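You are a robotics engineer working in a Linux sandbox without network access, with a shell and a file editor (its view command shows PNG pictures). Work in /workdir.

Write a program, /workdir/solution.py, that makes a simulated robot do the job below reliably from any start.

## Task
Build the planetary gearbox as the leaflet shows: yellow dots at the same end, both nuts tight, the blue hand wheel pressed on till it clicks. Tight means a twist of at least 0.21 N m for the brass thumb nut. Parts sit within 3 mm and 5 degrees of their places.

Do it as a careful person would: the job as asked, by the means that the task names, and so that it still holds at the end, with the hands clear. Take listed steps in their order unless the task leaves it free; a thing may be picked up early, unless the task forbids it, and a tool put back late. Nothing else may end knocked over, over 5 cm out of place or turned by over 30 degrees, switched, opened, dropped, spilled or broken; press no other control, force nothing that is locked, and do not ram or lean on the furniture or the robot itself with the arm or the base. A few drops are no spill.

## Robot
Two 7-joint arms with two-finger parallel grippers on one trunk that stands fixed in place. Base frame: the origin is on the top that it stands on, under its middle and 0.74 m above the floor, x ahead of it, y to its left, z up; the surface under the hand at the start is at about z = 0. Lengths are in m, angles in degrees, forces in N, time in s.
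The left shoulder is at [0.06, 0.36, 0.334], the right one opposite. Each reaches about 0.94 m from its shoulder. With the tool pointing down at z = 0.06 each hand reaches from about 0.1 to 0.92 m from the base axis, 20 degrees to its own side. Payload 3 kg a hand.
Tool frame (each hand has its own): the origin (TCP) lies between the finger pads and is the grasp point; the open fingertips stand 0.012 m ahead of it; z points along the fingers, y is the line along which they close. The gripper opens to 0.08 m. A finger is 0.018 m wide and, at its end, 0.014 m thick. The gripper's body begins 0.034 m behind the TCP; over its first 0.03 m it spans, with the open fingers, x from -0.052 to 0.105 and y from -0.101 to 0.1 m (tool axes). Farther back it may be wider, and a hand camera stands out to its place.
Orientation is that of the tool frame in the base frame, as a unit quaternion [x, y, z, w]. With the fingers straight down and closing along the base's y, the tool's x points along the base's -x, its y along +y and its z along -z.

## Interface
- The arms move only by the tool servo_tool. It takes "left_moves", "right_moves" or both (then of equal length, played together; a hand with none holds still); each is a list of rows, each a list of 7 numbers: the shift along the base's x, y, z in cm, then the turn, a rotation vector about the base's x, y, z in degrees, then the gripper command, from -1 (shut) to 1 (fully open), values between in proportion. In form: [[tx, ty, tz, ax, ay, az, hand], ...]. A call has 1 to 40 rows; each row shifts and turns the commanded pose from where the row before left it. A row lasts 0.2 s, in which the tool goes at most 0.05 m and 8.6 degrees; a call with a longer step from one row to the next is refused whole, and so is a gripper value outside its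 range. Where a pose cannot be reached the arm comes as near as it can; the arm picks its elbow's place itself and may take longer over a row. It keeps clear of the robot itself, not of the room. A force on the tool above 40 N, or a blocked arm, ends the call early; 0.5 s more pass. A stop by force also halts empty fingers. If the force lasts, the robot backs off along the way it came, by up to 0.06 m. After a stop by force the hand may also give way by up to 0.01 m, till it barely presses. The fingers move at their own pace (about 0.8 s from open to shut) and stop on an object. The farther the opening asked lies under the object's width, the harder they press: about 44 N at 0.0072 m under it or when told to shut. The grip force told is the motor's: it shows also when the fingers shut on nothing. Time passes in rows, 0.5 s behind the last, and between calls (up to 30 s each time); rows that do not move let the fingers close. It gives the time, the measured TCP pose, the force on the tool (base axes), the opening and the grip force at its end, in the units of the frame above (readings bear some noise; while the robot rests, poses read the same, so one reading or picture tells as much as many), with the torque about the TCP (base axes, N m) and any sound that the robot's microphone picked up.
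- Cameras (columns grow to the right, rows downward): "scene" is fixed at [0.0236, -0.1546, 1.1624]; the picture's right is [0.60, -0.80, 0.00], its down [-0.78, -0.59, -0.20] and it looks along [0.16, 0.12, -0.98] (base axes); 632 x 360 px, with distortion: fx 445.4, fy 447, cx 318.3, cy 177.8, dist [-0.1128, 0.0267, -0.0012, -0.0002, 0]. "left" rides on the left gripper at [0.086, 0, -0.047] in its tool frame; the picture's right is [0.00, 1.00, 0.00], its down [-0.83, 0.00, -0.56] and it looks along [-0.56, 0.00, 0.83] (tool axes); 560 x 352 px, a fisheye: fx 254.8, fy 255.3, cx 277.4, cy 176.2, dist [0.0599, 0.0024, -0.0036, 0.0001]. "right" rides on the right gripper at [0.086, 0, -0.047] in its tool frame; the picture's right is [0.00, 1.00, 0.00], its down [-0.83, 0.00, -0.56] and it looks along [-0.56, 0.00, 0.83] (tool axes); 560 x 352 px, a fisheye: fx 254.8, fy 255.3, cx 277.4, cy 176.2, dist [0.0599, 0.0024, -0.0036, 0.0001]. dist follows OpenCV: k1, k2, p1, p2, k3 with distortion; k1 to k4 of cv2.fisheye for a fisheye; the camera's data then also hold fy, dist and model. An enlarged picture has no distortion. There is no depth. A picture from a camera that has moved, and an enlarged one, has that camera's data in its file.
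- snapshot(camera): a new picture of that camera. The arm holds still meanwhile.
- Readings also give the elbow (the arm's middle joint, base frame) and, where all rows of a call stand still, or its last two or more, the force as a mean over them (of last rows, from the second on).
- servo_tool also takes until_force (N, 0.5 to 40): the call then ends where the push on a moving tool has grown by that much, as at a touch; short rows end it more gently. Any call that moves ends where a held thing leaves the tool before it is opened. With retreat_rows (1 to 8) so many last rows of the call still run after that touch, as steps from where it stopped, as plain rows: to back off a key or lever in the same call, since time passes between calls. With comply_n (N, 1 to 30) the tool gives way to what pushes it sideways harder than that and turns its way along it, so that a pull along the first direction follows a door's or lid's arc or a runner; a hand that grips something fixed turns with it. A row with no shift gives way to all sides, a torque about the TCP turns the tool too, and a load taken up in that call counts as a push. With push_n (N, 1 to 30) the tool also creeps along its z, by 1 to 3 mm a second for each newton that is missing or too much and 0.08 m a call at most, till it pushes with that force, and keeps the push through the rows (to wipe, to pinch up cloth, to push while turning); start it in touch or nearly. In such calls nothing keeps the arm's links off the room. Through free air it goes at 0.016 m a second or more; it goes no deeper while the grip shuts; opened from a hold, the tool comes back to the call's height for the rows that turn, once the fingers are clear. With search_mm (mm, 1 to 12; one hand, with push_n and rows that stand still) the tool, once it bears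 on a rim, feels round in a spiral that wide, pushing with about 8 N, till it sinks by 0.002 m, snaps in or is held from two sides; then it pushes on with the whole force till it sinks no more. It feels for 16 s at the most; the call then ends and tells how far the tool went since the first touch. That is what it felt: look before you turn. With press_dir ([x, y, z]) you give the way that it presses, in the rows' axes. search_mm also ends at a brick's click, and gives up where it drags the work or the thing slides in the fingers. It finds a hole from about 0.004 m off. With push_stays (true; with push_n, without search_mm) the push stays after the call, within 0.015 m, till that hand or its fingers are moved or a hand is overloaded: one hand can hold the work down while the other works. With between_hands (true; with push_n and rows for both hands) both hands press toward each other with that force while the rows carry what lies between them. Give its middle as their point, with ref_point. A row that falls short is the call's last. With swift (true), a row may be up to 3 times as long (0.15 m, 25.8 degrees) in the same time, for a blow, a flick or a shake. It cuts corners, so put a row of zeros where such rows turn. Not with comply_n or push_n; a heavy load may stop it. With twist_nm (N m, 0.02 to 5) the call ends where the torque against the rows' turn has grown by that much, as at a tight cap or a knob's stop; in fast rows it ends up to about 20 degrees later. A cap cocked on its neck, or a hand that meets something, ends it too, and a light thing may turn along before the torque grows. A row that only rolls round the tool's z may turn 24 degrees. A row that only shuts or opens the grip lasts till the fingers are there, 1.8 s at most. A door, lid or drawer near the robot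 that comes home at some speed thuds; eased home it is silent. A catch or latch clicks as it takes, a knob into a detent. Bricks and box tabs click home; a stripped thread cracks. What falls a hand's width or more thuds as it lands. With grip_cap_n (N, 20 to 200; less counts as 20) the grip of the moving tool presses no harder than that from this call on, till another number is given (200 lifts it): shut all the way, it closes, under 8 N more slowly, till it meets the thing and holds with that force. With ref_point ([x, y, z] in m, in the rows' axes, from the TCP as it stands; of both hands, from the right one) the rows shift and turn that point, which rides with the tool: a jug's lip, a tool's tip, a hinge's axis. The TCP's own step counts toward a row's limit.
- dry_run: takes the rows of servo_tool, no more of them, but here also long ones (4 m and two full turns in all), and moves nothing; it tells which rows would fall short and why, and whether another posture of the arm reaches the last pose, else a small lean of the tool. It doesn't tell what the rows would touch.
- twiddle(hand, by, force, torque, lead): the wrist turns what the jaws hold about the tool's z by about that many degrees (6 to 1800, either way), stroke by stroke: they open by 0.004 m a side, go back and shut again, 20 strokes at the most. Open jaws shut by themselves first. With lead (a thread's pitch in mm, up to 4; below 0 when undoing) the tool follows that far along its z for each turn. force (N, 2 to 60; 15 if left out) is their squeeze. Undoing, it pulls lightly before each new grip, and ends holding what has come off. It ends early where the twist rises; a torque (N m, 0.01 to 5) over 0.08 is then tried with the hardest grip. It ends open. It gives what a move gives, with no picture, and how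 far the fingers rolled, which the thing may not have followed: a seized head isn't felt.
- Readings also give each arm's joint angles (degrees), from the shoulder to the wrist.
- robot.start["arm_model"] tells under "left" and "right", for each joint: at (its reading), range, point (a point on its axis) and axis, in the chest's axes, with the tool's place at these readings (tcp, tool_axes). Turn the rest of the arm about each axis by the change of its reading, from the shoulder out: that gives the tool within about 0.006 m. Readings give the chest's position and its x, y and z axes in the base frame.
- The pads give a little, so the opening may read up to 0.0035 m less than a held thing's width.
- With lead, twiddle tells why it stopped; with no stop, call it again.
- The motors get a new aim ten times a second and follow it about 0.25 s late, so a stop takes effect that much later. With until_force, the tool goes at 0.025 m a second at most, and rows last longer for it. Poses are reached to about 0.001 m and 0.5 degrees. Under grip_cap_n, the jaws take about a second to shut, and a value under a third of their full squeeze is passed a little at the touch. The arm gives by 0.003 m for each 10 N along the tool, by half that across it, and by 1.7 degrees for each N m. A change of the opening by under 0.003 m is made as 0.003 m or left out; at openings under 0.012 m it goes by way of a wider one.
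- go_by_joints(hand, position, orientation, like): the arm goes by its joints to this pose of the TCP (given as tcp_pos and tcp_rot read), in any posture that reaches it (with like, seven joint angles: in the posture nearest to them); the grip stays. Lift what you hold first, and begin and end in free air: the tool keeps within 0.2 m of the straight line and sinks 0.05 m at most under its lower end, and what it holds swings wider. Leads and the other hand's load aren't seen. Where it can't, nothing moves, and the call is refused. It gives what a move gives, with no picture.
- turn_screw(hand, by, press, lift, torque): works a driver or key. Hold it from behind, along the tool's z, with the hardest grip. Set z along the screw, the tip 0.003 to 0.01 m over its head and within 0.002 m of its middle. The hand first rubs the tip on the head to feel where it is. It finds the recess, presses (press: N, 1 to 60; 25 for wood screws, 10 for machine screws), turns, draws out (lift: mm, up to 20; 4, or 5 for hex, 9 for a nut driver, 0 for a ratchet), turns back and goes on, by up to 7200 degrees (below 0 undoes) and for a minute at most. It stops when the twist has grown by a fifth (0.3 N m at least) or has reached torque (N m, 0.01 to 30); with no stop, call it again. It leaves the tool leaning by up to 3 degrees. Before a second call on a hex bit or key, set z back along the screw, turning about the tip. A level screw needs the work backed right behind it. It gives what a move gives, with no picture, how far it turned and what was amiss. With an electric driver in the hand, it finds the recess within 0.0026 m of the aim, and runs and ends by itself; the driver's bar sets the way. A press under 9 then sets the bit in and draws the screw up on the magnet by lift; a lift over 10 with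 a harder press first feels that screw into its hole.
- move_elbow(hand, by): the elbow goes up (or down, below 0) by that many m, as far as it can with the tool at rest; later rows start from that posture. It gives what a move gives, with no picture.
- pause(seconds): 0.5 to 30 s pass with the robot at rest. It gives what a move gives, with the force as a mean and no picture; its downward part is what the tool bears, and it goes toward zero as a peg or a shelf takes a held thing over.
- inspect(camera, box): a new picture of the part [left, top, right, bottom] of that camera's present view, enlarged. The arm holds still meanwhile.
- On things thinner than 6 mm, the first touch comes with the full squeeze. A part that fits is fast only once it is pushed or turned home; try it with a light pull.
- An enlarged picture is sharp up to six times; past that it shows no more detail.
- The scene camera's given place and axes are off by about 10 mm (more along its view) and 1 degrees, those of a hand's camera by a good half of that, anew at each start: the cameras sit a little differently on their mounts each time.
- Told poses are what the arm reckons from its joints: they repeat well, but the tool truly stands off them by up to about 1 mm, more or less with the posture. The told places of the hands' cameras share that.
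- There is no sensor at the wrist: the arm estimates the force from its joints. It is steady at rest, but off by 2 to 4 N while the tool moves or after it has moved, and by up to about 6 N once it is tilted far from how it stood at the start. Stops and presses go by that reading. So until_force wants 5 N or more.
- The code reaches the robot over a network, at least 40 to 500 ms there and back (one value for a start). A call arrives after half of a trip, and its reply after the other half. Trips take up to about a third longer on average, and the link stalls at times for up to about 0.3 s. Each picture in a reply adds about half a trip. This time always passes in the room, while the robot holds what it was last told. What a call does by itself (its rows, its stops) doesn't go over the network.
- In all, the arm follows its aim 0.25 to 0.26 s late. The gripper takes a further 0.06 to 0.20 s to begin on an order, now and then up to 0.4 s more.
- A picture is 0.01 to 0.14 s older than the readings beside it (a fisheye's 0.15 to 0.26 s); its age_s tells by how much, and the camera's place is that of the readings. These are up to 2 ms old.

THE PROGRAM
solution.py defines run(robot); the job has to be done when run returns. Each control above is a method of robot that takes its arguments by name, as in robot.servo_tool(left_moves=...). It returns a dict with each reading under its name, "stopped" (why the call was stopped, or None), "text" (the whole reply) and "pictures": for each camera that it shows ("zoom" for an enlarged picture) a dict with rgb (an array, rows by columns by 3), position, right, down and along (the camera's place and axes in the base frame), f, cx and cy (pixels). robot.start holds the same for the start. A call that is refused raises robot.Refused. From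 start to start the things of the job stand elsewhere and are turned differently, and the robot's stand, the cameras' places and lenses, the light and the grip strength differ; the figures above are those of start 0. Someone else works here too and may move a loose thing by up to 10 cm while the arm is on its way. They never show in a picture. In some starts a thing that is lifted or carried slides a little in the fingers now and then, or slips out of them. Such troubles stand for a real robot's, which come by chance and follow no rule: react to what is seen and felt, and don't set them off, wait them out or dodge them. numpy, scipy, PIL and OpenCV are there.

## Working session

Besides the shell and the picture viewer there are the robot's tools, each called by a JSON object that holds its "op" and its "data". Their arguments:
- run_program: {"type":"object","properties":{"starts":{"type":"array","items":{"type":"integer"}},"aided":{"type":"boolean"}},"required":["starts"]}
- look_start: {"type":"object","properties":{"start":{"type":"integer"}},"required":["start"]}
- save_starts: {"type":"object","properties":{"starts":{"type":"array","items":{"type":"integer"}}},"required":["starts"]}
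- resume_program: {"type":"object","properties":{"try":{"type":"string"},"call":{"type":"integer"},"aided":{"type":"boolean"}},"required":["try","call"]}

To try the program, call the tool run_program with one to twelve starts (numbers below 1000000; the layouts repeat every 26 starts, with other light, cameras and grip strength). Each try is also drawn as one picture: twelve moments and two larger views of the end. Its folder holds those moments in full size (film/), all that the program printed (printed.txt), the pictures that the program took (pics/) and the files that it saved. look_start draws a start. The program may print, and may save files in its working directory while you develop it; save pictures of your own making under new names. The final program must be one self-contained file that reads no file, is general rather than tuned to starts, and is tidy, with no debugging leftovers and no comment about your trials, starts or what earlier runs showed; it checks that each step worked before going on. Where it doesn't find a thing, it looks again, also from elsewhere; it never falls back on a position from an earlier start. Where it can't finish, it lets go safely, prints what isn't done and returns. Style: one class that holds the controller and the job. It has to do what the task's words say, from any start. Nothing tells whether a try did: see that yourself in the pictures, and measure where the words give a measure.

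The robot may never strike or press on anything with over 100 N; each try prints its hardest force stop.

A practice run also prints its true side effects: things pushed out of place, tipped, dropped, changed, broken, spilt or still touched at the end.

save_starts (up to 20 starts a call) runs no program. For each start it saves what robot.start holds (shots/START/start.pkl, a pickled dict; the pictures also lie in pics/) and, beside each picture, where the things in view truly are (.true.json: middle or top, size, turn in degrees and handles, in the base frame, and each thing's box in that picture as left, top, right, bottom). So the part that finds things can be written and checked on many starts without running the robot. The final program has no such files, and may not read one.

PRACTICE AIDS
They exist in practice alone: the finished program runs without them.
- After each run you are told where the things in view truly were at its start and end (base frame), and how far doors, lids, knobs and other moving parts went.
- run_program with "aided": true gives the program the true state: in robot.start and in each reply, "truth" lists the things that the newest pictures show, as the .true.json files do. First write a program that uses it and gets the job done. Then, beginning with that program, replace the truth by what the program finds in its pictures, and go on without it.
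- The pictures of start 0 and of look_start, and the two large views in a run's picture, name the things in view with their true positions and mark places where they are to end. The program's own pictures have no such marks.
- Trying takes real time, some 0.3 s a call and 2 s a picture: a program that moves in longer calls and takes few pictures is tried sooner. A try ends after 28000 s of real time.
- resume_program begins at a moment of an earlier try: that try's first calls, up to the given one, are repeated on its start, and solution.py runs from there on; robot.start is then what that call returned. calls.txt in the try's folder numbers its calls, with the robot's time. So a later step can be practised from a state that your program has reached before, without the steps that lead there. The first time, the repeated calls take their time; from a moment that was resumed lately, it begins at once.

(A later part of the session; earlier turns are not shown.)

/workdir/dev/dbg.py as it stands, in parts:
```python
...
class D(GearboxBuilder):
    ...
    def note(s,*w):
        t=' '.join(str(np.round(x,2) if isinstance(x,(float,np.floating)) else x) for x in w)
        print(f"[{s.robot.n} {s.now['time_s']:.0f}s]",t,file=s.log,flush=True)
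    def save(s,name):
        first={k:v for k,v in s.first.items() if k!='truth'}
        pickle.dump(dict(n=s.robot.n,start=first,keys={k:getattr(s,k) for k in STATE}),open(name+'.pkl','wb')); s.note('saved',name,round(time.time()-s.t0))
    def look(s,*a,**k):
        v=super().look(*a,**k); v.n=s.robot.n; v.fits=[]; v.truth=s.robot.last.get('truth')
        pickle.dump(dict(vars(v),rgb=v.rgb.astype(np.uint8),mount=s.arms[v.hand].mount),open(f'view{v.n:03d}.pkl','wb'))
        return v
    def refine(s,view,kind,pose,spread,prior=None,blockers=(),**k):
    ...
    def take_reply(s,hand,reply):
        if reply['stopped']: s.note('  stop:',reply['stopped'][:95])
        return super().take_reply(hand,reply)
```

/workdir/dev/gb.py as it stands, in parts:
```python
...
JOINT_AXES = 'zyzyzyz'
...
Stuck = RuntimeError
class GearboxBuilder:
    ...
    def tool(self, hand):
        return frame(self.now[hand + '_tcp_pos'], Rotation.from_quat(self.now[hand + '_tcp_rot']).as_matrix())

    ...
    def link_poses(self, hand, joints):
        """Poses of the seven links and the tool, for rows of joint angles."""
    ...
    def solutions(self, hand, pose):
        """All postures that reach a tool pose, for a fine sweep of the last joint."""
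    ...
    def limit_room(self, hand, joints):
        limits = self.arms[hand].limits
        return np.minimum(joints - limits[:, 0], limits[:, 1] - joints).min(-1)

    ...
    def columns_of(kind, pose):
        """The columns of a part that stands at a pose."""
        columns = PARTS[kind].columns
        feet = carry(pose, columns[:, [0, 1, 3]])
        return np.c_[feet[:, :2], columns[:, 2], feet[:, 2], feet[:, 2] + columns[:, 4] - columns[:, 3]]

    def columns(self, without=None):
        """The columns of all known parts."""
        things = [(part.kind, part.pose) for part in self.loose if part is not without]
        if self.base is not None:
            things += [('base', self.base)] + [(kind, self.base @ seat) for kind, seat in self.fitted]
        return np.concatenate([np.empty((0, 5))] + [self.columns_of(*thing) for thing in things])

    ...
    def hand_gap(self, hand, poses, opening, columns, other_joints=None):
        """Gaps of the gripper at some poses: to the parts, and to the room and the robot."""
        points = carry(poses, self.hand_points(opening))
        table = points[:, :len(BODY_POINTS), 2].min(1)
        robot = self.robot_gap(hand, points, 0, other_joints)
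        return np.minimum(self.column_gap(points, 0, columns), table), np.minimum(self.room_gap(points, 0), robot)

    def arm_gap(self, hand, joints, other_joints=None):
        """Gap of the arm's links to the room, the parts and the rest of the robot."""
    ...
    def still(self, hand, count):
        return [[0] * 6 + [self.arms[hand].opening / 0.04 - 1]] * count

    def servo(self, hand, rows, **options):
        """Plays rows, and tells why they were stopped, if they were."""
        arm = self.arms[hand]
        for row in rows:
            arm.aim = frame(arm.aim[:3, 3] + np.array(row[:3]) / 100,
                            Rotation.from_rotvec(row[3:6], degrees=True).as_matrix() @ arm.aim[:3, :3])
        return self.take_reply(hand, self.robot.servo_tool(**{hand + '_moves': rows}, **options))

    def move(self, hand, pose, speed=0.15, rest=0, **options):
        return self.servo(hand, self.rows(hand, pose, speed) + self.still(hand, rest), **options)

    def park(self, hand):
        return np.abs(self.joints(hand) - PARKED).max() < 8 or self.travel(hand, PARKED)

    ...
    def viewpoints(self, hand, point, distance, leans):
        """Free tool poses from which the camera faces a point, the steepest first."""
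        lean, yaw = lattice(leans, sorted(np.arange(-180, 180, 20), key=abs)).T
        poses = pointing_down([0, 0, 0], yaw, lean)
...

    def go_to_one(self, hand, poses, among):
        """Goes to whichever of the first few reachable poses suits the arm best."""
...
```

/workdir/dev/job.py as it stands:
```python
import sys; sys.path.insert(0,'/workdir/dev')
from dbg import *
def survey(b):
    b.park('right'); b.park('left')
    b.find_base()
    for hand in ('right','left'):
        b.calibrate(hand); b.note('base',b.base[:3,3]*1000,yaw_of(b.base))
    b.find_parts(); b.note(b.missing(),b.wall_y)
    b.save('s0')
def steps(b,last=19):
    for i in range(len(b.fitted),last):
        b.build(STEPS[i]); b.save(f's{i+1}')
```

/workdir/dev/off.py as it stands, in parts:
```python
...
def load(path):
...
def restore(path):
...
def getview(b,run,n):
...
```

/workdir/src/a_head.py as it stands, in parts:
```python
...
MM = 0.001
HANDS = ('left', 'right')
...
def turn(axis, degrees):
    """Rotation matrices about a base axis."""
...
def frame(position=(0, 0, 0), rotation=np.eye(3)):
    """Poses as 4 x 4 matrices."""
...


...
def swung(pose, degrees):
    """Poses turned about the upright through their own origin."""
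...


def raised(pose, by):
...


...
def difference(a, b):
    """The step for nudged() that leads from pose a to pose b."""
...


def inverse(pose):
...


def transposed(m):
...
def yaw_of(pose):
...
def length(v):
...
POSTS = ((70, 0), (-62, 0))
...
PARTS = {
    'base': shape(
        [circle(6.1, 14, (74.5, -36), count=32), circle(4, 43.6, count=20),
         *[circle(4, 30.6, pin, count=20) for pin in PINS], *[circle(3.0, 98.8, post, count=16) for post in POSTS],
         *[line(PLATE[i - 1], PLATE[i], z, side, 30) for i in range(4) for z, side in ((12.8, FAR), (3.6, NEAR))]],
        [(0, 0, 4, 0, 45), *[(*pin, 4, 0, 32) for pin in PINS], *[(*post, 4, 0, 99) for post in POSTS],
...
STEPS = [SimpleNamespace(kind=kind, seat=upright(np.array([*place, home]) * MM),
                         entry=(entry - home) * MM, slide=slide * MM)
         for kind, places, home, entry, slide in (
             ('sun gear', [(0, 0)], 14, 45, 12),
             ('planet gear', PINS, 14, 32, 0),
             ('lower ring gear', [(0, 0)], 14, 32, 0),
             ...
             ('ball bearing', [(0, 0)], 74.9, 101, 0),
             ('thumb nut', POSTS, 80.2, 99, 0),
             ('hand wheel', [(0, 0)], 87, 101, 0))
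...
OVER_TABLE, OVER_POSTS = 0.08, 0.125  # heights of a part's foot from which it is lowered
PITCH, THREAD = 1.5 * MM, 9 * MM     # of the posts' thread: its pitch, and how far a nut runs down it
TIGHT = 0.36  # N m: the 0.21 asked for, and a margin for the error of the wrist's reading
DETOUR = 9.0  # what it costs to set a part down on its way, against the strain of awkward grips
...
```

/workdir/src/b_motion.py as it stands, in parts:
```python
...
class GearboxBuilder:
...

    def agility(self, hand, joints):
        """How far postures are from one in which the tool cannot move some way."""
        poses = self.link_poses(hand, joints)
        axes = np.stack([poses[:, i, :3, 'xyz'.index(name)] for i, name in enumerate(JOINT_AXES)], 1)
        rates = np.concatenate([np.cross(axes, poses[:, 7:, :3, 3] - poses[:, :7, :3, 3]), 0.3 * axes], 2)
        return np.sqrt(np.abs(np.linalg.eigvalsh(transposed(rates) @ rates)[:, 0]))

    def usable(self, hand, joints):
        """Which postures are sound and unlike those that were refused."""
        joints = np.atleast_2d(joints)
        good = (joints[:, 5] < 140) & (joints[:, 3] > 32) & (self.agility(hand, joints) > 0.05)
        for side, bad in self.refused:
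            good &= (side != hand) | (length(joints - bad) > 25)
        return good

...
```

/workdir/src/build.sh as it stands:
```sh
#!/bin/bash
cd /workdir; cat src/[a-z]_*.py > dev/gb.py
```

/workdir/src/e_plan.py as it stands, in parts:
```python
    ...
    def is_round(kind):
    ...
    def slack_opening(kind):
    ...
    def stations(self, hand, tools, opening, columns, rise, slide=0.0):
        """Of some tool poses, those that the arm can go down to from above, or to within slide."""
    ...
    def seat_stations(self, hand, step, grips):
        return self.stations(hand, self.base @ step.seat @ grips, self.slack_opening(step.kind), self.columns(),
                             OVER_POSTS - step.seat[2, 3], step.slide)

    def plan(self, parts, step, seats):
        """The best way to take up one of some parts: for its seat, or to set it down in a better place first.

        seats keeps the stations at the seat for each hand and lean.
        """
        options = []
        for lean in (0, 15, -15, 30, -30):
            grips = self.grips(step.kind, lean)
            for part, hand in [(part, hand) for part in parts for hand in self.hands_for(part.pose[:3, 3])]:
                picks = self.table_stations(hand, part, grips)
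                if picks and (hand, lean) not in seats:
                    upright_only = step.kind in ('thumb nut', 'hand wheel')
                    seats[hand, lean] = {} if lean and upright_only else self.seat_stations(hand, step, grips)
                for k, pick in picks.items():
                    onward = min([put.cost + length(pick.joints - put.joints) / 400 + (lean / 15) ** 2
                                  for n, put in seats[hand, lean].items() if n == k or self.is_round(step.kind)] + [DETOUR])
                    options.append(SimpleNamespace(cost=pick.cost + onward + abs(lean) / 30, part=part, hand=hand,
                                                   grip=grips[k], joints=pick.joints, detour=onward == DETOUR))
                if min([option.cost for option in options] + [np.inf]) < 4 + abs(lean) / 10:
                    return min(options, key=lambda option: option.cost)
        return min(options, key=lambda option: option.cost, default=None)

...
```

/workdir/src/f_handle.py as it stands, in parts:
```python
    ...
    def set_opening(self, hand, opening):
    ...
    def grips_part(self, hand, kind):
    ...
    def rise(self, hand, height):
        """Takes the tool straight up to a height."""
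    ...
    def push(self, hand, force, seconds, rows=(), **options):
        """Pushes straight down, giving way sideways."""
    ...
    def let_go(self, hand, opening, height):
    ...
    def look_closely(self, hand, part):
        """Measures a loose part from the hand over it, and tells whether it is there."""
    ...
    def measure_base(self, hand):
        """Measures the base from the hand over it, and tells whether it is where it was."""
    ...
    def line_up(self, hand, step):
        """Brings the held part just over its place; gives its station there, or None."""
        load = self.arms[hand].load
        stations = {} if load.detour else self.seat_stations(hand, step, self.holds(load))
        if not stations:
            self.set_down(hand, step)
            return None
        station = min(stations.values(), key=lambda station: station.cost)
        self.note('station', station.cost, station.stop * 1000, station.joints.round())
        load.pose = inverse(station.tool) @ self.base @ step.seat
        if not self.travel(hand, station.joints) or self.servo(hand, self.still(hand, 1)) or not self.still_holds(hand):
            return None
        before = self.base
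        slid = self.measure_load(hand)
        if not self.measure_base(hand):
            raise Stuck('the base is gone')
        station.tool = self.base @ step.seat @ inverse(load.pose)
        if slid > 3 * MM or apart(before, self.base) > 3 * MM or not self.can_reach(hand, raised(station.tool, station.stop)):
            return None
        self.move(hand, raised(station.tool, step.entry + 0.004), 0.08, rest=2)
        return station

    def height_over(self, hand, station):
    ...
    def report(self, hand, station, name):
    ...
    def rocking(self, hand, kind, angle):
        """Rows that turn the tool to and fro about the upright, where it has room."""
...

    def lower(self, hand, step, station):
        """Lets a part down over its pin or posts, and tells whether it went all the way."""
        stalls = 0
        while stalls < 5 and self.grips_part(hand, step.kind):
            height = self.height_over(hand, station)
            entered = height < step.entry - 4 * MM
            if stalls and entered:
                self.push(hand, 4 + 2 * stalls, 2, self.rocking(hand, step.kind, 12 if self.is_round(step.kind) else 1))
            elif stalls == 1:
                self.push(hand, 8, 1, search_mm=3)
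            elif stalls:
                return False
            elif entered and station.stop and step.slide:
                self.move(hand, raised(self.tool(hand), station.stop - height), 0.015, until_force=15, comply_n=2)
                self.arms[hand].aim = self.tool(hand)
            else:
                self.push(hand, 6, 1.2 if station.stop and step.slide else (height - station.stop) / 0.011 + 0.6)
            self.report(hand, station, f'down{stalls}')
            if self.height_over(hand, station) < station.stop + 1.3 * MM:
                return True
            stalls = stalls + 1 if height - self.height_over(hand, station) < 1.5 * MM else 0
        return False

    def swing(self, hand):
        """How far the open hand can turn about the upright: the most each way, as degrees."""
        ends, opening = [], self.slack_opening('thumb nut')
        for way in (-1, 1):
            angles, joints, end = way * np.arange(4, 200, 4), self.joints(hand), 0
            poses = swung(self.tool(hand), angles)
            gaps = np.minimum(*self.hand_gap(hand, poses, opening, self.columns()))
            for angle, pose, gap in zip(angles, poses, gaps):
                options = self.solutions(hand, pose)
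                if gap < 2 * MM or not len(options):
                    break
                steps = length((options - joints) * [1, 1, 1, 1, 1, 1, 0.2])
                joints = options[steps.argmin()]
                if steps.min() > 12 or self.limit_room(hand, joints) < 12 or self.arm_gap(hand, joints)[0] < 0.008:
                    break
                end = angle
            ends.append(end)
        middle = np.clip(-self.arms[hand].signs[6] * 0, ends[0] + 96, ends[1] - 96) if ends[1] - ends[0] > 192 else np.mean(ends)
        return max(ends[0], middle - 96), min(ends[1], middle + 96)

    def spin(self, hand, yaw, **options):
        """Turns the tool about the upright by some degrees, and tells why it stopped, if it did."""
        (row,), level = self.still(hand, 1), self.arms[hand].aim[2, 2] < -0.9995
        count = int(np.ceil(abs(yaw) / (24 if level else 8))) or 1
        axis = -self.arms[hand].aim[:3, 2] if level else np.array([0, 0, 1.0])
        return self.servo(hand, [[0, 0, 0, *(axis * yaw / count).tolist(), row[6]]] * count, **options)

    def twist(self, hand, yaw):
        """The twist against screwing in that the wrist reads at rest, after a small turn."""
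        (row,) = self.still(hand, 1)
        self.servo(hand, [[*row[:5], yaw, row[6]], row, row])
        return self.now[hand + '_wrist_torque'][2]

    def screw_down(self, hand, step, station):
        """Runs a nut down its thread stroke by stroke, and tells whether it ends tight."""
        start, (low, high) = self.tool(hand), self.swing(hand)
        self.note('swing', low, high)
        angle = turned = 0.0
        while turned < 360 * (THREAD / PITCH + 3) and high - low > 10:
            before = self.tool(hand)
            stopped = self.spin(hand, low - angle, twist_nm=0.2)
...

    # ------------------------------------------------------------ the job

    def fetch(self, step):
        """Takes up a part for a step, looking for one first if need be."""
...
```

```bash
cd /workdir; python - <<'E'
def sub(f,a,b):
    s=open(f).read(); assert s.count(a)==1,(f,a,s.count(a)); open(f,'w').write(s.replace(a,b))
def cut(f,a,b,new):
    s=open(f).read(); i=s.index(a); j=s.index(b,i); open(f,'w').write(s[:i]+new+s[j:])
f='src/a_head.py'
sub(f,"PITCH, THREAD = 1.5 * MM, 9 * MM     #","PITCH, THREAD = 1.25 * MM, 8 * MM  #")
sub(f,"TIGHT = 0.36  # N m: the 0.21 asked for, and a margin for the error of the wrist's reading","TIGHT = 0.3  # N m: the 0.21 asked for, and a margin for the error of the wrist's reading")
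sub(f,"'thumb nut', POSTS, 80.8","'thumb nut', POSTS, 80.8") if 0 else None
sub(f,"80.2, 99","79.9, 99")
f='src/e_plan.py'
sub(f,"for lean in (0, 15, -15, 30, -30):","for lean in (0, 15, -15, 30, -30, 45):")
sub(f,'''                    upright_only = step.kind in ('thumb nut', 'hand wheel')
                    seats[hand, lean] = {} if lean and upright_only else self.seat_stations(hand, step, grips)
''','''                    seats[hand, lean] = self.seat_stations(hand, step, grips)
''')
sub(f,'''        return self.stations(hand, self.base @ step.seat @ grips, self.slack_opening(step.kind), self.columns(),
                             OVER_POSTS - step.seat[2, 3], step.slide)
''','''        """The stations at a step's seat; for a nut, those with room to turn are the better ones."""
        found = self.stations(hand, self.base @ step.seat @ grips, self.slack_opening(step.kind), self.columns(),
                              OVER_POSTS - step.seat[2, 3], step.slide)
        if step.kind == 'thumb nut':
            for k, station in found.items():
                room = sum(np.cumprod([(k + way * n) % len(grips) in found for n in range(1, 7)]).sum() for way in (1, -1))
                station.cost += 3 * (1 - room / 12) + 10 * (1 + station.tool[2, 2])
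        return found
''')
f='src/f_handle.py'
cut(f,"    def swing(self, hand):","    # ------------------------------------------------------------ the job",'''    def swing(self, hand):
        """The least and the greatest turn about the upright that the hand round a nut has room for."""
        ends = []
        for way in (-1, 1):
            angles, joints, end = way * np.arange(4, 250, 4), self.joints(hand), 0
            poses = swung(self.tool(hand), angles)
            gaps = np.minimum(*self.hand_gap(hand, poses, self.slack_opening('thumb nut'), self.columns()))
            for angle, pose, gap in zip(angles, poses, gaps):
                options = self.solutions(hand, pose)
                if gap < 2 * MM or not len(options):
                    break
                steps = length((options - joints) * [1, 1, 1, 1, 1, 1, 0.2])
                joints = options[steps.argmin()]
                if steps.min() > 12 or self.limit_room(hand, joints) < 15 or self.arm_gap(hand, joints)[0] < 0.008:
                    break
                end = angle
            ends.append(end)
        spare = max(ends[1] - ends[0] - 264, 0) / 2
        return ends[0] + spare, ends[1] - spare

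    def turning(self, hand, pose, angle):
        """Rows that turn the tool from a pose about the upright; those of a plain roll may be long."""
        rolls = pose[2, 2] < -0.999
        count = max(int(np.ceil(abs(angle) / (23.9 if rolls else 8))), 1)
        axis = -pose[:3, 2] if rolls else np.array([0, 0, 1.0])
        return [[0, 0, 0, *(axis * angle / count).tolist(), self.arms[hand].opening / 0.04 - 1]] * count

    def twist(self, hand, angle):
        """The twist against screwing in that the wrist reads at rest, after a small turn."""
        self.servo(hand, self.turning(hand, self.arms[hand].aim, angle) + self.still(hand, 2))
        return self.now[hand + '_wrist_torque'][2]

    def tighten(self, hand, room):
        """Grips a nut and turns it on in small steps, and tells whether it is tight."""
        free = np.mean([self.twist(hand, angle) for angle in (-1, 2, -1)])
        self.set_opening(hand, 0.0)
        twists, steps = [], int(min(room, 64) / 4)
        while len(twists) < steps and (len(twists) < 4 or np.mean(twists[-4:]) > 0.08):
            twists.append(self.twist(hand, -4) - free)
            self.note('twists', free, np.array(twists))
            if len(twists) >= 3 and np.mean(twists[-3:]) > TIGHT:
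                self.twist(hand, -min(12, room - 4 * len(twists)))
                return self.grips_part(hand, 'thumb nut')
        return False

    def screw_down(self, hand, station):
        """Runs a nut down its thread stroke by stroke, and tells whether it ends tight."""
        arm, (low, high) = self.arms[hand], self.swing(hand)
        start, turned, resists = frame(self.tool(hand)[:3, 3], station.tool[:3, :3]), 0.0, False
        self.note('swing', low, high)

        def angle():
            return (yaw_of(self.tool(hand)) - yaw_of(start) - (low + high) / 2 + 180) % 360 - 180 + (low + high) / 2

        while turned < 360 * (THREAD / PITCH + 3) and high - low > 10 and self.grips_part(hand, 'thumb nut'):
            if angle() > low + 8:
                resists = self.servo(hand, self.turning(hand, arm.aim, low - angle()), twist_nm=0.22)
            turned += (high if turned else 0.0) - angle() + 1e-6
            self.report(hand, station, f'stroke {turned:.0f} {self.joints(hand).round()}')
            lower = raised(swung(start, angle()), -min(turned / 360 * PITCH, start[2, 3] - station.tool[2, 3]))
            arm.opening = self.slack_opening('thumb nut')
            rows = self.still(hand, 1) + self.rows(hand, lower) + self.turning(hand, lower, high - angle())
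            if resists or turned > 360 * (THREAD / PITCH + 1):
                self.servo(hand, rows)
                if self.tighten(hand, high - low):
                    return True
            else:
                rows += self.still(hand, 1)
                arm.opening = 0.0
                self.servo(hand, rows + self.still(hand, 1))
        return False

    def press_on(self, hand, station):
        """Presses the wheel onto its shaft, and tells whether it clicked."""
        for force in (15, 22, 30):
            self.push(hand, force, 1.6, comply_n=4)
            self.report(hand, station, f'press{force}')
            self.note({k: v for k, v in self.now.items() if k not in ('text', 'truth', 'pictures') and not k.startswith(('right', 'left', 'chest'))})
            if 'click' in self.now['text']:
                return True
        return False

    def seen_over_seat(self, hand, step):
        """How high over its seat a picture shows a part, or None where it shows none."""
        seat, size = self.base @ step.seat, PARTS[step.kind]
        view = self.look(hand, seat[:3, 3] + [0, 0, size.height / 2], size.radius + 0.03)
        blockers = [self.columns_of('base', self.base)[:6], self.columns()[self.columns()[:, 3] > 0.005]]
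        spread = (0.001, 0.001, 0.002, 1, 1, 0.01 if self.is_round(step.kind) else 1)
        fit = self.refine(view, step.kind, seat, spread, blockers=blockers)
        if fit.support < 0.65:
            for height in np.arange(3 * MM, step.entry, 3 * MM):
                higher = self.refine(view, step.kind, raised(seat, height), spread, blockers=blockers)
                fit = higher if higher.support > max(fit.support + 0.05, 0.6) else fit
        self.note('seated', difference(seat, fit.pose) * [1000, 1000, 1000, 57, 57, 57], fit.support)
        return (fit.pose - seat)[2, 3] if fit.support > 0.45 else None

    def place(self, hand, step):
        """Puts the held part in its seat and makes it fast, and tells whether that is done."""
        station = self.line_up(hand, step)
        if station is None:
            return False
        self.report(hand, station, 'above')
        clear = station.tool[2, 3] - step.seat[2, 3] + OVER_POSTS
        for attempt in range(4):
            home = self.lower(hand, step, station)
            height = self.height_over(hand, station)
            if not home and (height > step.entry - 4 * MM or not self.grips_part(hand, step.kind)) and not attempt:
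                self.rise(hand, clear)
                return False
            if home and step.kind == 'thumb nut':
                home = self.screw_down(hand, station)
            elif home and step.kind == 'hand wheel':
                home = self.press_on(hand, station)
            self.let_go(hand, self.slack_opening(step.kind), clear)
            seen = self.seen_over_seat(hand, step)
            fastened = home or step.kind not in ('thumb nut', 'hand wheel')
            if home if seen is None else seen < 2.5 * MM and fastened:
                return True
            self.take_again(hand, step, station, height if seen is None else seen)
        raise Stuck(f'the {step.kind} does not go home')

    def take_again(self, hand, step, station, height):
        """Grips a part anew that hangs at some height over its seat."""
        before = self.base
        self.measure_base(hand)
        station.tool = self.base @ inverse(before) @ station.tool
        above = frame([*station.tool[:2, 3], self.tool(hand)[2, 3]], station.tool[:3, :3])
        self.move(hand, above)
        self.move(hand, raised(station.tool, max(height, station.stop if step.slide else 0.0)), 0.025, until_force=9)
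        self.set_opening(hand, 0.0)

''')
sub(f,'''        station.tool = self.base @ step.seat @ inverse(load.pose)
        if slid''','''        station.tool = self.base @ step.seat @ inverse(load.pose)
        if slid''')
cut(f,"    def lower(self, hand, step, station):","    def swing(self",'''    def lower(self, hand, step, station):
        """Lets a part down over its pin or posts, and tells whether it went as far as it goes freely."""
        stalls, end = 0, station.stop + FREE_END.get(step.kind, 1.3 * MM)
        while stalls < 5 and self.grips_part(hand, step.kind):
            height = self.height_over(hand, station)
            entered = height < step.entry - 4 * MM
            if stalls and entered:
                self.push(hand, 4 + 2 * stalls, 2, self.rocking(hand, step.kind, 12 if self.is_round(step.kind) else 1))
            elif stalls == 1:
                self.push(hand, 8, 1, search_mm=3)
            elif stalls:
                return False
            elif entered and station.stop:
                self.move(hand, raised(self.tool(hand), station.stop - height), 0.015, until_force=15, comply_n=2)
                self.arms[hand].aim = self.tool(hand)
            else:
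                self.push(hand, 6, 1.2 if station.stop else (height - end) / 0.01 + 1.0)
            self.report(hand, station, f'down{stalls}')
            if self.height_over(hand, station) < end:
                return self.grips_part(hand, step.kind)
            stalls = stalls + 1 if height - self.height_over(hand, station) < 1.5 * MM else 0
        return False

''')
sub('src/a_head.py',"TIGHT =","FREE_END = {'thumb nut': THREAD + 2.5 * MM, 'hand wheel': 10 * MM}  # heights at which these stop sliding\nTIGHT =")
f='dev/dbg.py'
sub(f,'''{s.now['time_s']:.0f}s]"''','''{s.now['time_s']:.0f}s {time.time()-s.t0:.0f}r]"''')
sub(f,'''        return super().take_reply(hand,reply)''','''        for k in reply:
            if 'sound' in k or 'hear' in k: s.note('  SOUND',k,reply[k])
        T=reply.get('truth') or []; T=T['things'] if isinstance(T,dict) else T
        known=s.__dict__.setdefault('known',[])
        for t in T:
            c=np.array(t.get('centre',[9,9,9]))
            if c[0]>5 or min(np.hypot(*(c[:2]-np.array(reply[h+'_tcp_pos'][:2]))) for h in HANDS)<.02 and c[2]>.035: continue
            if s.base is not None and np.hypot(*(c[:2]-s.base[:2,3]))<.08 and 'base' not in t['name']: continue
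            if not any(n==t['name'] and length(c-p)<.006 for n,p in known):
                known.append((t['name'],c))
                if s.robot.n>14 and getattr(s,'watch',0): s.note('  TRUTH new',t['name'],c*1000,t.get('size'),'tcp',np.array(reply[hand+'_tcp_pos'])*1000)
        s.watch=1
        return super().take_reply(hand,reply)''')
E
bash src/build.sh
cat > solution.py <<'E'
import sys; sys.path.insert(0,'/workdir/dev')
from job import *
def run(robot):
    b=D(robot,'/workdir/runs/034_start0/s17.pkl'); steps(b,18)
    w=[p for p in b.loose if p.kind=='hand wheel'][0]
    c=w.pose[:3,3]+[0,0,.01]
    b.park('right'); b.arms['left'].opening=.08
    for lean in (34,0,-30):
        b.go_to_one('left',b.viewpoints('left',c,.16,(lean,)),6); b.look_closely('left',w)
    b.fetch(STEPS[18]); b.save('wheel'); steps(b,19)
E
```

```text
(no output)
```

{"op": "resume_program", "data": {"try": "034_start0", "call": 541, "aided": true}}

```text
start 0: the program crashed; ended at 848 s after 68 calls; force stops 0; side effects: pg nut1 is still touched; picture: runs/035_start0/film.png
truly, at the start (base frame, m): gearbox base middle [0.322, -0.176, 0.049], turned -95.0 degrees; sun gear middle [0.148, -0.177, 0.01], turned -163.0 degrees; planet gear middle [0.146, -0.106, 0.01], turned 93.0 degrees; planet gear middle [0.082, 0.112, 0.01], turned 41.0 degrees; planet gear middle [0.113, 0.231, 0.01], turned -78.0 degrees; planet gear middle [0.236, 0.016, 0.01], turned 73.0 degrees; planet gear middle [0.205, 0.101, 0.01], turned -20.0 degrees; planet gear middle [0.285, 0.104, 0.01], turned -113.0 degrees; lower ring gear middle [0.429, 0.053, 0.032], turned -1.0 degrees; upper ring gear middle [0.434, -0.533, 0.027], turned 29.0 degrees; pin bridge middle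 [0.443, -0.113, 0.013], turned -86.0 degrees; bearing bridge middle [0.447, -0.318, 0.004], turned 105.0 degrees; spacer sleeve middle [0.182, -0.552, 0.013], turned -77.0 degrees; spacer sleeve middle [0.361, -0.369, 0.013], turned 50.0 degrees; spacer sleeve middle [0.203, -0.507, 0.013], turned -124.0 degrees; spacer sleeve middle [0.147, -0.253, 0.013], turned -114.0 degrees
truly, at the end (base frame, m): gearbox base middle [0.321, -0.176, 0.049], turned -95.0 degrees; planet gear middle [0.345, -0.165, 0.056], turned 1.0 degrees; planet gear middle [0.299, -0.16, 0.056], turned -48.0 degrees; planet gear middle [0.318, -0.203, 0.056], turned 146.0 degrees; planet gear middle [0.299, -0.161, 0.024], turned -64.0 degrees; lower ring gear middle [0.321, -0.176, 0.046], turned -7.0 degrees; upper ring gear middle [0.321, -0.176, 0.073], turned 85.0 degrees; pin bridge middle [0.32, -0.18, 0.052], turned -95.0 degrees; bearing bridge middle [0.321, -0.18, 0.076], turned -95.0 degrees; spacer sleeve middle [0.314, -0.246, 0.026], turned 76.0 degrees; spacer sleeve middle [0.315, -0.245, 0.059], turned -88.0 degrees; ball bearing middle [0.321, -0.176, 0.08], turned -47.0 degrees; brass thumb nut middle [0.315, -0.246, 0.087], turned 134.0 degrees; brass thumb nut middle [0.326, -0.114, 0.095], turned 158.0 degrees; hand wheel middle [0.317, -0.039, 0.01], turned -105.0 degrees; gearbox leaflet middle [0.624, -0.19, 0.133], turned -90.0 degrees
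Traceback (most recent call last):
  File "solution.py", line 4, in run
    b=D(robot,'/workdir/runs/034_start0/s17.pkl'); steps(b,18)
                                                   ~~~~~^^^^^^
  File "/workdir/dev/job.py", line 12, in steps
    b.build(STEPS[i]); b.save(f's{i+1}')
    ~~~~~~~^^^^^^^^^^
  File "/workdir/dev/gb.py", line 1534, in build
    elif self.place(hand, step):
         ~~~~~~~~~~^^^^^^^^^^^^
  File "/workdir/dev/gb.py", line 1501, in place
    raise Stuck(f'the {step.kind} does not go home')
RuntimeError: the thumb nut does not go home
```

```bash
cd /workdir; R=runs/035_start0; cut -c1-200 $R/log.txt; tail -5 $R/printed.txt
```

```text
[541 768s 1r] PLAN thumb nut right 13.43 True [ 175.19 -436.83] [-35.  -7.   3. 172.  -1.  60.  -1.]
[547 779s 13r] close thumb nut [1.26 0.22 0.05] 0.78
[549 779s 15r]   TRUTH new hand wheel [317. -39.  10.] [0.039, 0.039, 0.02] tcp [ 175.8 -436.5   49.8]
[550 783s 16r] at grip [ 0.15  0.   -0.15] None
[551 784s 17r] gripped 26.6 44.0 [-0.8, 0.6, -0.7]
[556 792s 33r] in hand [-0.    0.15  0.45  0.38 -0.03 -0.  ] 0.97
[558 792s 36r]   TRUTH new brass thumb nut [220. -60.  22.] [0.028, 0.028, 0.015] tcp [220.4 -60.1  34. ]
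[559 793s 40r]   stop: stopped in row 10 (right hand): the force on the tool changed by as much as was asked; the comm
[559 793s 40r]   TRUTH new brass thumb nut [220. -61.   8.] [0.028, 0.028, 0.015] tcp [219.7 -60.3  19.3]
[561 798s 44r] PLAN thumb nut right 2.79 False [220. -60.] [ 53.  -2.  10. 167.   1.  15. -39.]
[565 803s 50r] close thumb nut [-0.33 -0.29  0.06] 0.73
[568 806s 53r] at grip [-0.07 -0.11  0.2 ] None
[569 807s 54r] gripped 26.6 44.5 [1.1, 0.1, -1.9]
[570 808s 58r] station 0.99 0.0 [ 43.  -9.  -0. 163.   0.  26. -43.]
[574 812s 64r] in hand [-0.68 -0.08  0.21 -0.14  0.35  0.  ] 0.97
[575 812s 65r] base [ 0.03 -0.35  0.08  0.01 -0.06 -0.42] 1.0
[577 814s 66r] above [-0.68  0.1  23.21  0.13  0.06  0.06] [0.1, 0.0, 0.5] [0.04, -0.11, -0.02] 26.6
[578 816s 79r] down0 [-0.18  1.    7.31 -0.04 -0.09 -0.1 ] [-2.3, 2.1, 7.4] [0.12, 0.05, -0.01] 26.2
[578 816s 79r] swing 0.0 0.0
[581 819s 88r] seated [-0.15 -0.03  8.19 -0.04  0.07  0.  ] 0.95
[582 819s 90r] base [ 0.28 -0.14 -0.    0.02 -0.02  0.03] 0.85
[586 824s 106r] down0 [-0.09 -1.03  6.91 -0.37 -0.08  0.09] [-0.4, -1.1, 4.3] [0.07, 0.36, -0.03] 26.2
[586 824s 106r] swing 0.0 0.0
[589 827s 111r] seated [-0.17 -0.13  8.16 -0.11 -0.17 -0.  ] 0.94
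[590 827s 112r] base [-0.33 -0.23  0.08 -0.   -0.03 -0.05] 0.87
[594 832s 124r] down0 [ 0.16 -0.28  6.51  0.29  0.05  0.2 ] [-1.9, -2.5, 6.5] [0.11, -0.05, -0.07] 26.2
[594 832s 124r] swing 0.0 0.0
[597 835s 132r] seated [-0.3   0.08  7.59 -0.19  0.08 -0.  ] 0.93
[598 835s 133r] base [ 0.1   0.07  0.04 -0.   -0.03  0.01] 0.87
[602 841s 145r] down0 [-0.09  0.13  5.51  0.28 -0.11 -0.44] [-1.6, -2.2, 6.0] [0.1, 0.04, 0.05] 26.2
[602 841s 145r] swing 0.0 0.0
[605 843s 155r] seated [-0.38 -0.09  8.05 -0.14 -0.15 -0.  ] 0.92
[606 843s 157r] base [-0.07 -0.19  0.04  0.01 -0.03  0.05] 0.85
    elif self.place(hand, step):
         ~~~~~~~~~~^^^^^^^^^^^^
  File "/workdir/dev/gb.py", line 1501, in place
    raise Stuck(f'the {step.kind} does not go home')
RuntimeError: the thumb nut does not go home
```

```bash
cd /workdir; python - <<'E'
def sub(f,a,b):
    s=open(f).read(); assert s.count(a)==1,(f,a,s.count(a)); open(f,'w').write(s.replace(a,b))
f='src/f_handle.py'
sub(f,"if steps.min() > 12 or self.limit_room(hand, joints) < 15 or self.arm_gap","if steps.min() > 12 or not roll[0] + 15 < joints[6] < roll[1] - 15 or self.arm_gap")
sub(f,"        ends = []\n","        ends, roll = [], self.arms[hand].limits[6]\n")
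E
bash src/build.sh
```

```text
(no output)
```

{"op": "resume_program", "data": {"try": "034_start0", "call": 541, "aided": true}}

```text
start 0: the program crashed; ended at 847 s after 68 calls; force stops 0; side effects: pg nut1 is still touched; picture: runs/036_start0/film.png
truly, at the start (base frame, m): gearbox base middle [0.322, -0.176, 0.049], turned -95.0 degrees; sun gear middle [0.148, -0.177, 0.01], turned -163.0 degrees; planet gear middle [0.146, -0.106, 0.01], turned 93.0 degrees; planet gear middle [0.082, 0.112, 0.01], turned 41.0 degrees; planet gear middle [0.113, 0.231, 0.01], turned -78.0 degrees; planet gear middle [0.236, 0.016, 0.01], turned 73.0 degrees; planet gear middle [0.205, 0.101, 0.01], turned -20.0 degrees; planet gear middle [0.285, 0.104, 0.01], turned -113.0 degrees; lower ring gear middle [0.429, 0.053, 0.032], turned -1.0 degrees; upper ring gear middle [0.434, -0.533, 0.027], turned 29.0 degrees; pin bridge middle [0.443, -0.113, 0.013], turned -86.0 degrees; bearing bridge middle [0.447, -0.318, 0.004], turned 105.0 degrees; spacer sleeve middle [0.182, -0.552, 0.013], turned -77.0 degrees; spacer sleeve middle [0.361, -0.369, 0.013], turned 50.0 degrees; spacer sleeve middle [0.203, -0.507, 0.013], turned -124.0 degrees; spacer sleeve middle [0.147, -0.253, 0.013], turned -114.0 degrees
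truly, at the end (base frame, m): gearbox base middle [0.321, -0.176, 0.049], turned -95.0 degrees; planet gear middle [0.319, -0.203, 0.024], turned 128.0 degrees; planet gear middle [0.345, -0.165, 0.056], turned 0.0 degrees; planet gear middle [0.299, -0.16, 0.056], turned -48.0 degrees; planet gear middle [0.318, -0.203, 0.056], turned 146.0 degrees; planet gear middle [0.299, -0.161, 0.024], turned -64.0 degrees; lower ring gear middle [0.321, -0.176, 0.046], turned -7.0 degrees; upper ring gear middle [0.321, -0.176, 0.073], turned 84.0 degrees; pin bridge middle [0.32, -0.18, 0.052], turned -95.0 degrees; bearing bridge middle [0.321, -0.18, 0.076], turned -95.0 degrees; spacer sleeve middle [0.314, -0.246, 0.026], turned 76.0 degrees; spacer sleeve middle [0.315, -0.246, 0.059], turned -88.0 degrees; spacer sleeve middle [0.327, -0.115, 0.059], turned 132.0 degrees; ball bearing middle [0.321, -0.177, 0.08], turned -47.0 degrees; brass thumb nut middle [0.315, -0.246, 0.087], turned 134.0 degrees; brass thumb nut middle [0.327, -0.114, 0.095], turned 159.0 degrees
Traceback (most recent call last):
  File "solution.py", line 4, in run
    b=D(robot,'/workdir/runs/034_start0/s17.pkl'); steps(b,18)
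                                                   ~~~~~^^^^^^
  File "/workdir/dev/job.py", line 12, in steps
    b.build(STEPS[i]); b.save(f's{i+1}')
    ~~~~~~~^^^^^^^^^^
  File "/workdir/dev/gb.py", line 1534, in build
    elif self.place(hand, step):
         ~~~~~~~~~~^^^^^^^^^^^^
  File "/workdir/dev/gb.py", line 1501, in place
    raise Stuck(f'the {step.kind} does not go home')
RuntimeError: the thumb nut does not go home
```

```bash
cd /workdir; R=runs/036_start0; tail -n +17 $R/log.txt | cut -c1-200 ; tail -3 $R/printed.txt
```

```text
[578 815s 52r] down0 [-0.16  0.65  7.22  0.04 -0.43  0.1 ] [-2.0, 2.2, 7.8] [0.11, 0.2, 0.02] 26.2
[578 815s 52r] swing 0.0 0.0
[581 818s 58r] seated [-0.41  0.1   7.4  -0.14  0.18 -0.  ] 0.93
[582 818s 59r] base [-0.06 -0.    0.04 -0.01 -0.03 -0.1 ] 0.84
[586 824s 68r] down0 [-0.18 -0.6   4.62 -0.33  0.48  0.  ] [-0.9, -1.7, 6.9] [-0.08, 0.04, -0.02] 26.6
[586 824s 69r] swing 0.0 0.0
[589 826s 74r] seated [-0.26  0.21  8.46 -0.21 -0.21 -0.  ] 0.95
[590 826s 76r] base [-0.51  0.17  0.12 -0.01 -0.02 -0.01] 0.85
[594 832s 84r] down0 [-0.5   0.01  6.32  0.06  0.06  0.16] [-1.5, -1.4, 7.1] [0.11, 0.11, -0.08] 26.2
[594 832s 84r] swing 0.0 0.0
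[597 835s 90r] seated [-0.01 -0.51  7.23  0.09  0.21  0.  ] 0.92
[598 835s 91r] base [ 0.55 -0.45 -0.01  0.01 -0.03  0.02] 0.85
[602 840s 97r] down0 [ 0.22 -0.29  5.22  0.21 -0.27 -0.14] [-1.5, -1.0, 5.2] [0.07, 0.07, -0.03] 26.6
[602 840s 97r] swing 0.0 0.0
[605 842s 100r] seated [-0.28  0.03  7.54 -0.15  0.1   0.  ] 0.95
[606 842s 101r] base [-0.05  0.13  0.03  0.02 -0.03  0.01] 0.87
  File "/workdir/dev/gb.py", line 1501, in place
    raise Stuck(f'the {step.kind} does not go home')
RuntimeError: the thumb nut does not go home
```

```bash
cd /workdir; OMP_NUM_THREADS=1 python - <<'E'
import sys; sys.path.insert(0,'/workdir/dev')
from why import *
b=restore('runs/034_start0/s17.pkl'); b.loose=b.loose[:1]
v=getview(b,'036_start0',581); q=v.joints['right']; T=b.link_poses('right',q)[0,7]; T=raised(T,.105-T[2,3])
o=b.solutions('right',T); q=o[length(o-q).argmin()]; print(q)
for a in (-8,-4,4,8):
    P=swung(T,np.array([a])); o=b.solutions('right',P[0]); st=length((o-q)*[1,1,1,1,1,1,.2]); print(a,b.hand_gap('right',P,.034,b.columns()),st.min(),o[st.argmin()],b.arm_gap('right',o[st.argmin()]))
E
```

```text
[ 28.42  -1.18  14.46 163.19   0.96  17.87 -43.  ]
-8 (array([0.01]), array([0.06])) 1.8842105433698921 [ 27.72  -1.19  15.17 163.19   0.97  17.87 -35.  ] [0.08]
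-4 (array([0.01]), array([0.06])) 0.9430542771604956 [ 28.07  -1.19  14.82 163.19   0.96  17.87 -39.  ] [0.08]
4 (array([0.01]), array([0.06])) 0.9436741979277595 [ 28.77  -1.18  14.11 163.19   0.95  17.87 -47.  ] [0.08]
8 (array([0.01]), array([0.06])) 1.8866706511060902 [ 29.12  -1.18  13.75 163.19   0.95  17.87 -51.  ] [0.08]
```

```bash
cd /workdir; python - <<'E'
def sub(f,a,b):
    s=open(f).read(); assert s.count(a)==1,(f,a,s.count(a)); open(f,'w').write(s.replace(a,b))
def cut(f,a,b,new):
    s=open(f).read(); i=s.index(a); j=s.index(b,i); open(f,'w').write(s[:i]+new+s[j:])
cut('src/b_motion.py',"    def agility(self","    def usable(",'''    def rates(self, hand, joints):
        """How the tool shifts and turns (0.3 m to the radian) with each joint, for rows of joint angles."""
        poses = self.link_poses(hand, joints)
        axes = np.stack([poses[:, i, :3, 'xyz'.index(name)] for i, name in enumerate(JOINT_AXES)], 1)
        return np.concatenate([np.cross(axes, poses[:, 7:, :3, 3] - poses[:, :7, :3, 3]), 0.3 * axes], 2)

    def agility(self, hand, joints):
        """How far postures are from one in which the tool cannot move some way."""
        rates = self.rates(hand, joints)
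        return np.sqrt(np.abs(np.linalg.eigvalsh(transposed(rates) @ rates)[:, 0]))

    def follow(self, hand, joints, pose):
        """The posture near another that reaches a pose close by; the last joint takes what it can."""
        ease = np.array([1, 1, 1, 1, 1, 1, 10]) * self.arms[hand].signs
        for _ in range(3):
            tool = self.link_poses(hand, joints)[0, 7]
            miss = np.r_[(pose - tool)[:3, 3], 0.3 * tool[:3, :3] @ difference(tool, pose)[3:]]
            joints = joints + np.abs(ease) * np.degrees(np.linalg.pinv(self.rates(hand, joints)[0].T * ease) @ miss)
        return joints

''')
cut('src/f_handle.py',"        ends, roll = []","        spare = max(",'''        ends, roll = [], self.arms[hand].limits[6]
        for way in (-1, 1):
            angles, joints, end = way * np.arange(4, 250, 4), self.joints(hand), 0
            poses = swung(self.link_poses(hand, joints)[0, 7], angles)
            gaps = np.minimum(*self.hand_gap(hand, poses, self.slack_opening('thumb nut'), self.columns()))
            for angle, pose, gap in zip(angles, poses, gaps):
                joints = self.follow(hand, joints, pose)
                if (gap < 2 * MM or self.limit_room(hand, joints) < 1 or not roll[0] + 15 < joints[6] < roll[1] - 15
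                        or self.agility(hand, joints)[0] < 0.035 or self.arm_gap(hand, joints)[0] < 0.006):
                    break
                end = angle
            ends.append(end)
''')
E
bash src/build.sh;  OMP_NUM_THREADS=1 python - <<'E'
import sys; sys.path.insert(0,'/workdir/dev')
from why import *
b=restore('runs/034_start0/s17.pkl'); b.loose=b.loose[:1]
v=getview(b,'036_start0',581); q=v.joints['right']; T=b.link_poses('right',q)[0,7]
for z in np.linspace(T[2,3],.105,5): q=b.follow('right',q,raised(T,z-T[2,3]))
print(q,b.link_poses('right',q)[0,7,:3,3],b.agility('right',q)); b.now['right_joint angles']=list(q); t=time.time(); print(b.swing('right'),time.time()-t)
E
```

```text
[ 39.45  -1.15   3.23 163.19   0.19  17.86 -42.46] [ 0.33 -0.12  0.11] [0.07]
(np.float64(-130.0), np.float64(134.0)) 0.24332928657531738
```

{"op": "resume_program", "data": {"try": "034_start0", "call": 541, "aided": true}}

```text
start 0: the program crashed; ended at 1008 s after 154 calls; force stops 0; side effects: pg wheel is still touched; picture: runs/037_start0/film.png
truly, at the start (base frame, m): gearbox base middle [0.322, -0.176, 0.049], turned -95.0 degrees; sun gear middle [0.148, -0.177, 0.01], turned -163.0 degrees; planet gear middle [0.146, -0.106, 0.01], turned 93.0 degrees; planet gear middle [0.082, 0.112, 0.01], turned 41.0 degrees; planet gear middle [0.113, 0.231, 0.01], turned -78.0 degrees; planet gear middle [0.236, 0.016, 0.01], turned 73.0 degrees; planet gear middle [0.205, 0.101, 0.01], turned -20.0 degrees; planet gear middle [0.285, 0.104, 0.01], turned -113.0 degrees; lower ring gear middle [0.429, 0.053, 0.032], turned -1.0 degrees; upper ring gear middle [0.434, -0.533, 0.027], turned 29.0 degrees; pin bridge middle [0.443, -0.113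, 0.013], turned -86.0 degrees; bearing bridge middle [0.447, -0.318, 0.004], turned 105.0 degrees; spacer sleeve middle [0.182, -0.552, 0.013], turned -77.0 degrees; spacer sleeve middle [0.361, -0.369, 0.013], turned 50.0 degrees; spacer sleeve middle [0.203, -0.507, 0.013], turned -124.0 degrees; spacer sleeve middle [0.147, -0.253, 0.013], turned -114.0 degrees
truly, at the end (base frame, m): gearbox base middle [0.321, -0.176, 0.049], turned -95.0 degrees; planet gear middle [0.319, -0.203, 0.024], turned 130.0 degrees; planet gear middle [0.345, -0.164, 0.056], turned 2.0 degrees; planet gear middle [0.299, -0.16, 0.056], turned -48.0 degrees; planet gear middle [0.345, -0.164, 0.024], turned 155.0 degrees; planet gear middle [0.318, -0.202, 0.056], turned 147.0 degrees; planet gear middle [0.299, -0.161, 0.024], turned -61.0 degrees; lower ring gear middle [0.321, -0.176, 0.046], turned -5.0 degrees; upper ring gear middle [0.32, -0.175, 0.074], turned 85.0 degrees; pin bridge middle [0.32, -0.18, 0.052], turned -95.0 degrees; bearing bridge middle [0.321, -0.18, 0.076], turned -95.0 degrees; spacer sleeve middle [0.326, -0.114, 0.026], turned -94.0 degrees; spacer sleeve middle [0.315, -0.246, 0.026], turned 76.0 degrees; spacer sleeve middle [0.315, -0.245, 0.059], turned -88.0 degrees; spacer sleeve middle [0.327, -0.115, 0.059], turned 132.0 degrees; ball bearing middle [0.32, -0.175, 0.081], turned -44.0 degrees
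Traceback (most recent call last):
  File "solution.py", line 10, in run
    b.fetch(STEPS[18]); b.save('wheel'); steps(b,19)
                                         ~~~~~^^^^^^
  File "/workdir/dev/job.py", line 12, in steps
    b.build(STEPS[i]); b.save(f's{i+1}')
    ~~~~~~~^^^^^^^^^^
  File "/workdir/dev/gb.py", line 1544, in build
    elif self.place(hand, step):
         ~~~~~~~~~~^^^^^^^^^^^^
  File "/workdir/dev/gb.py", line 1511, in place
    raise Stuck(f'the {step.kind} does not go home')
RuntimeError: the hand wheel does not go home
```

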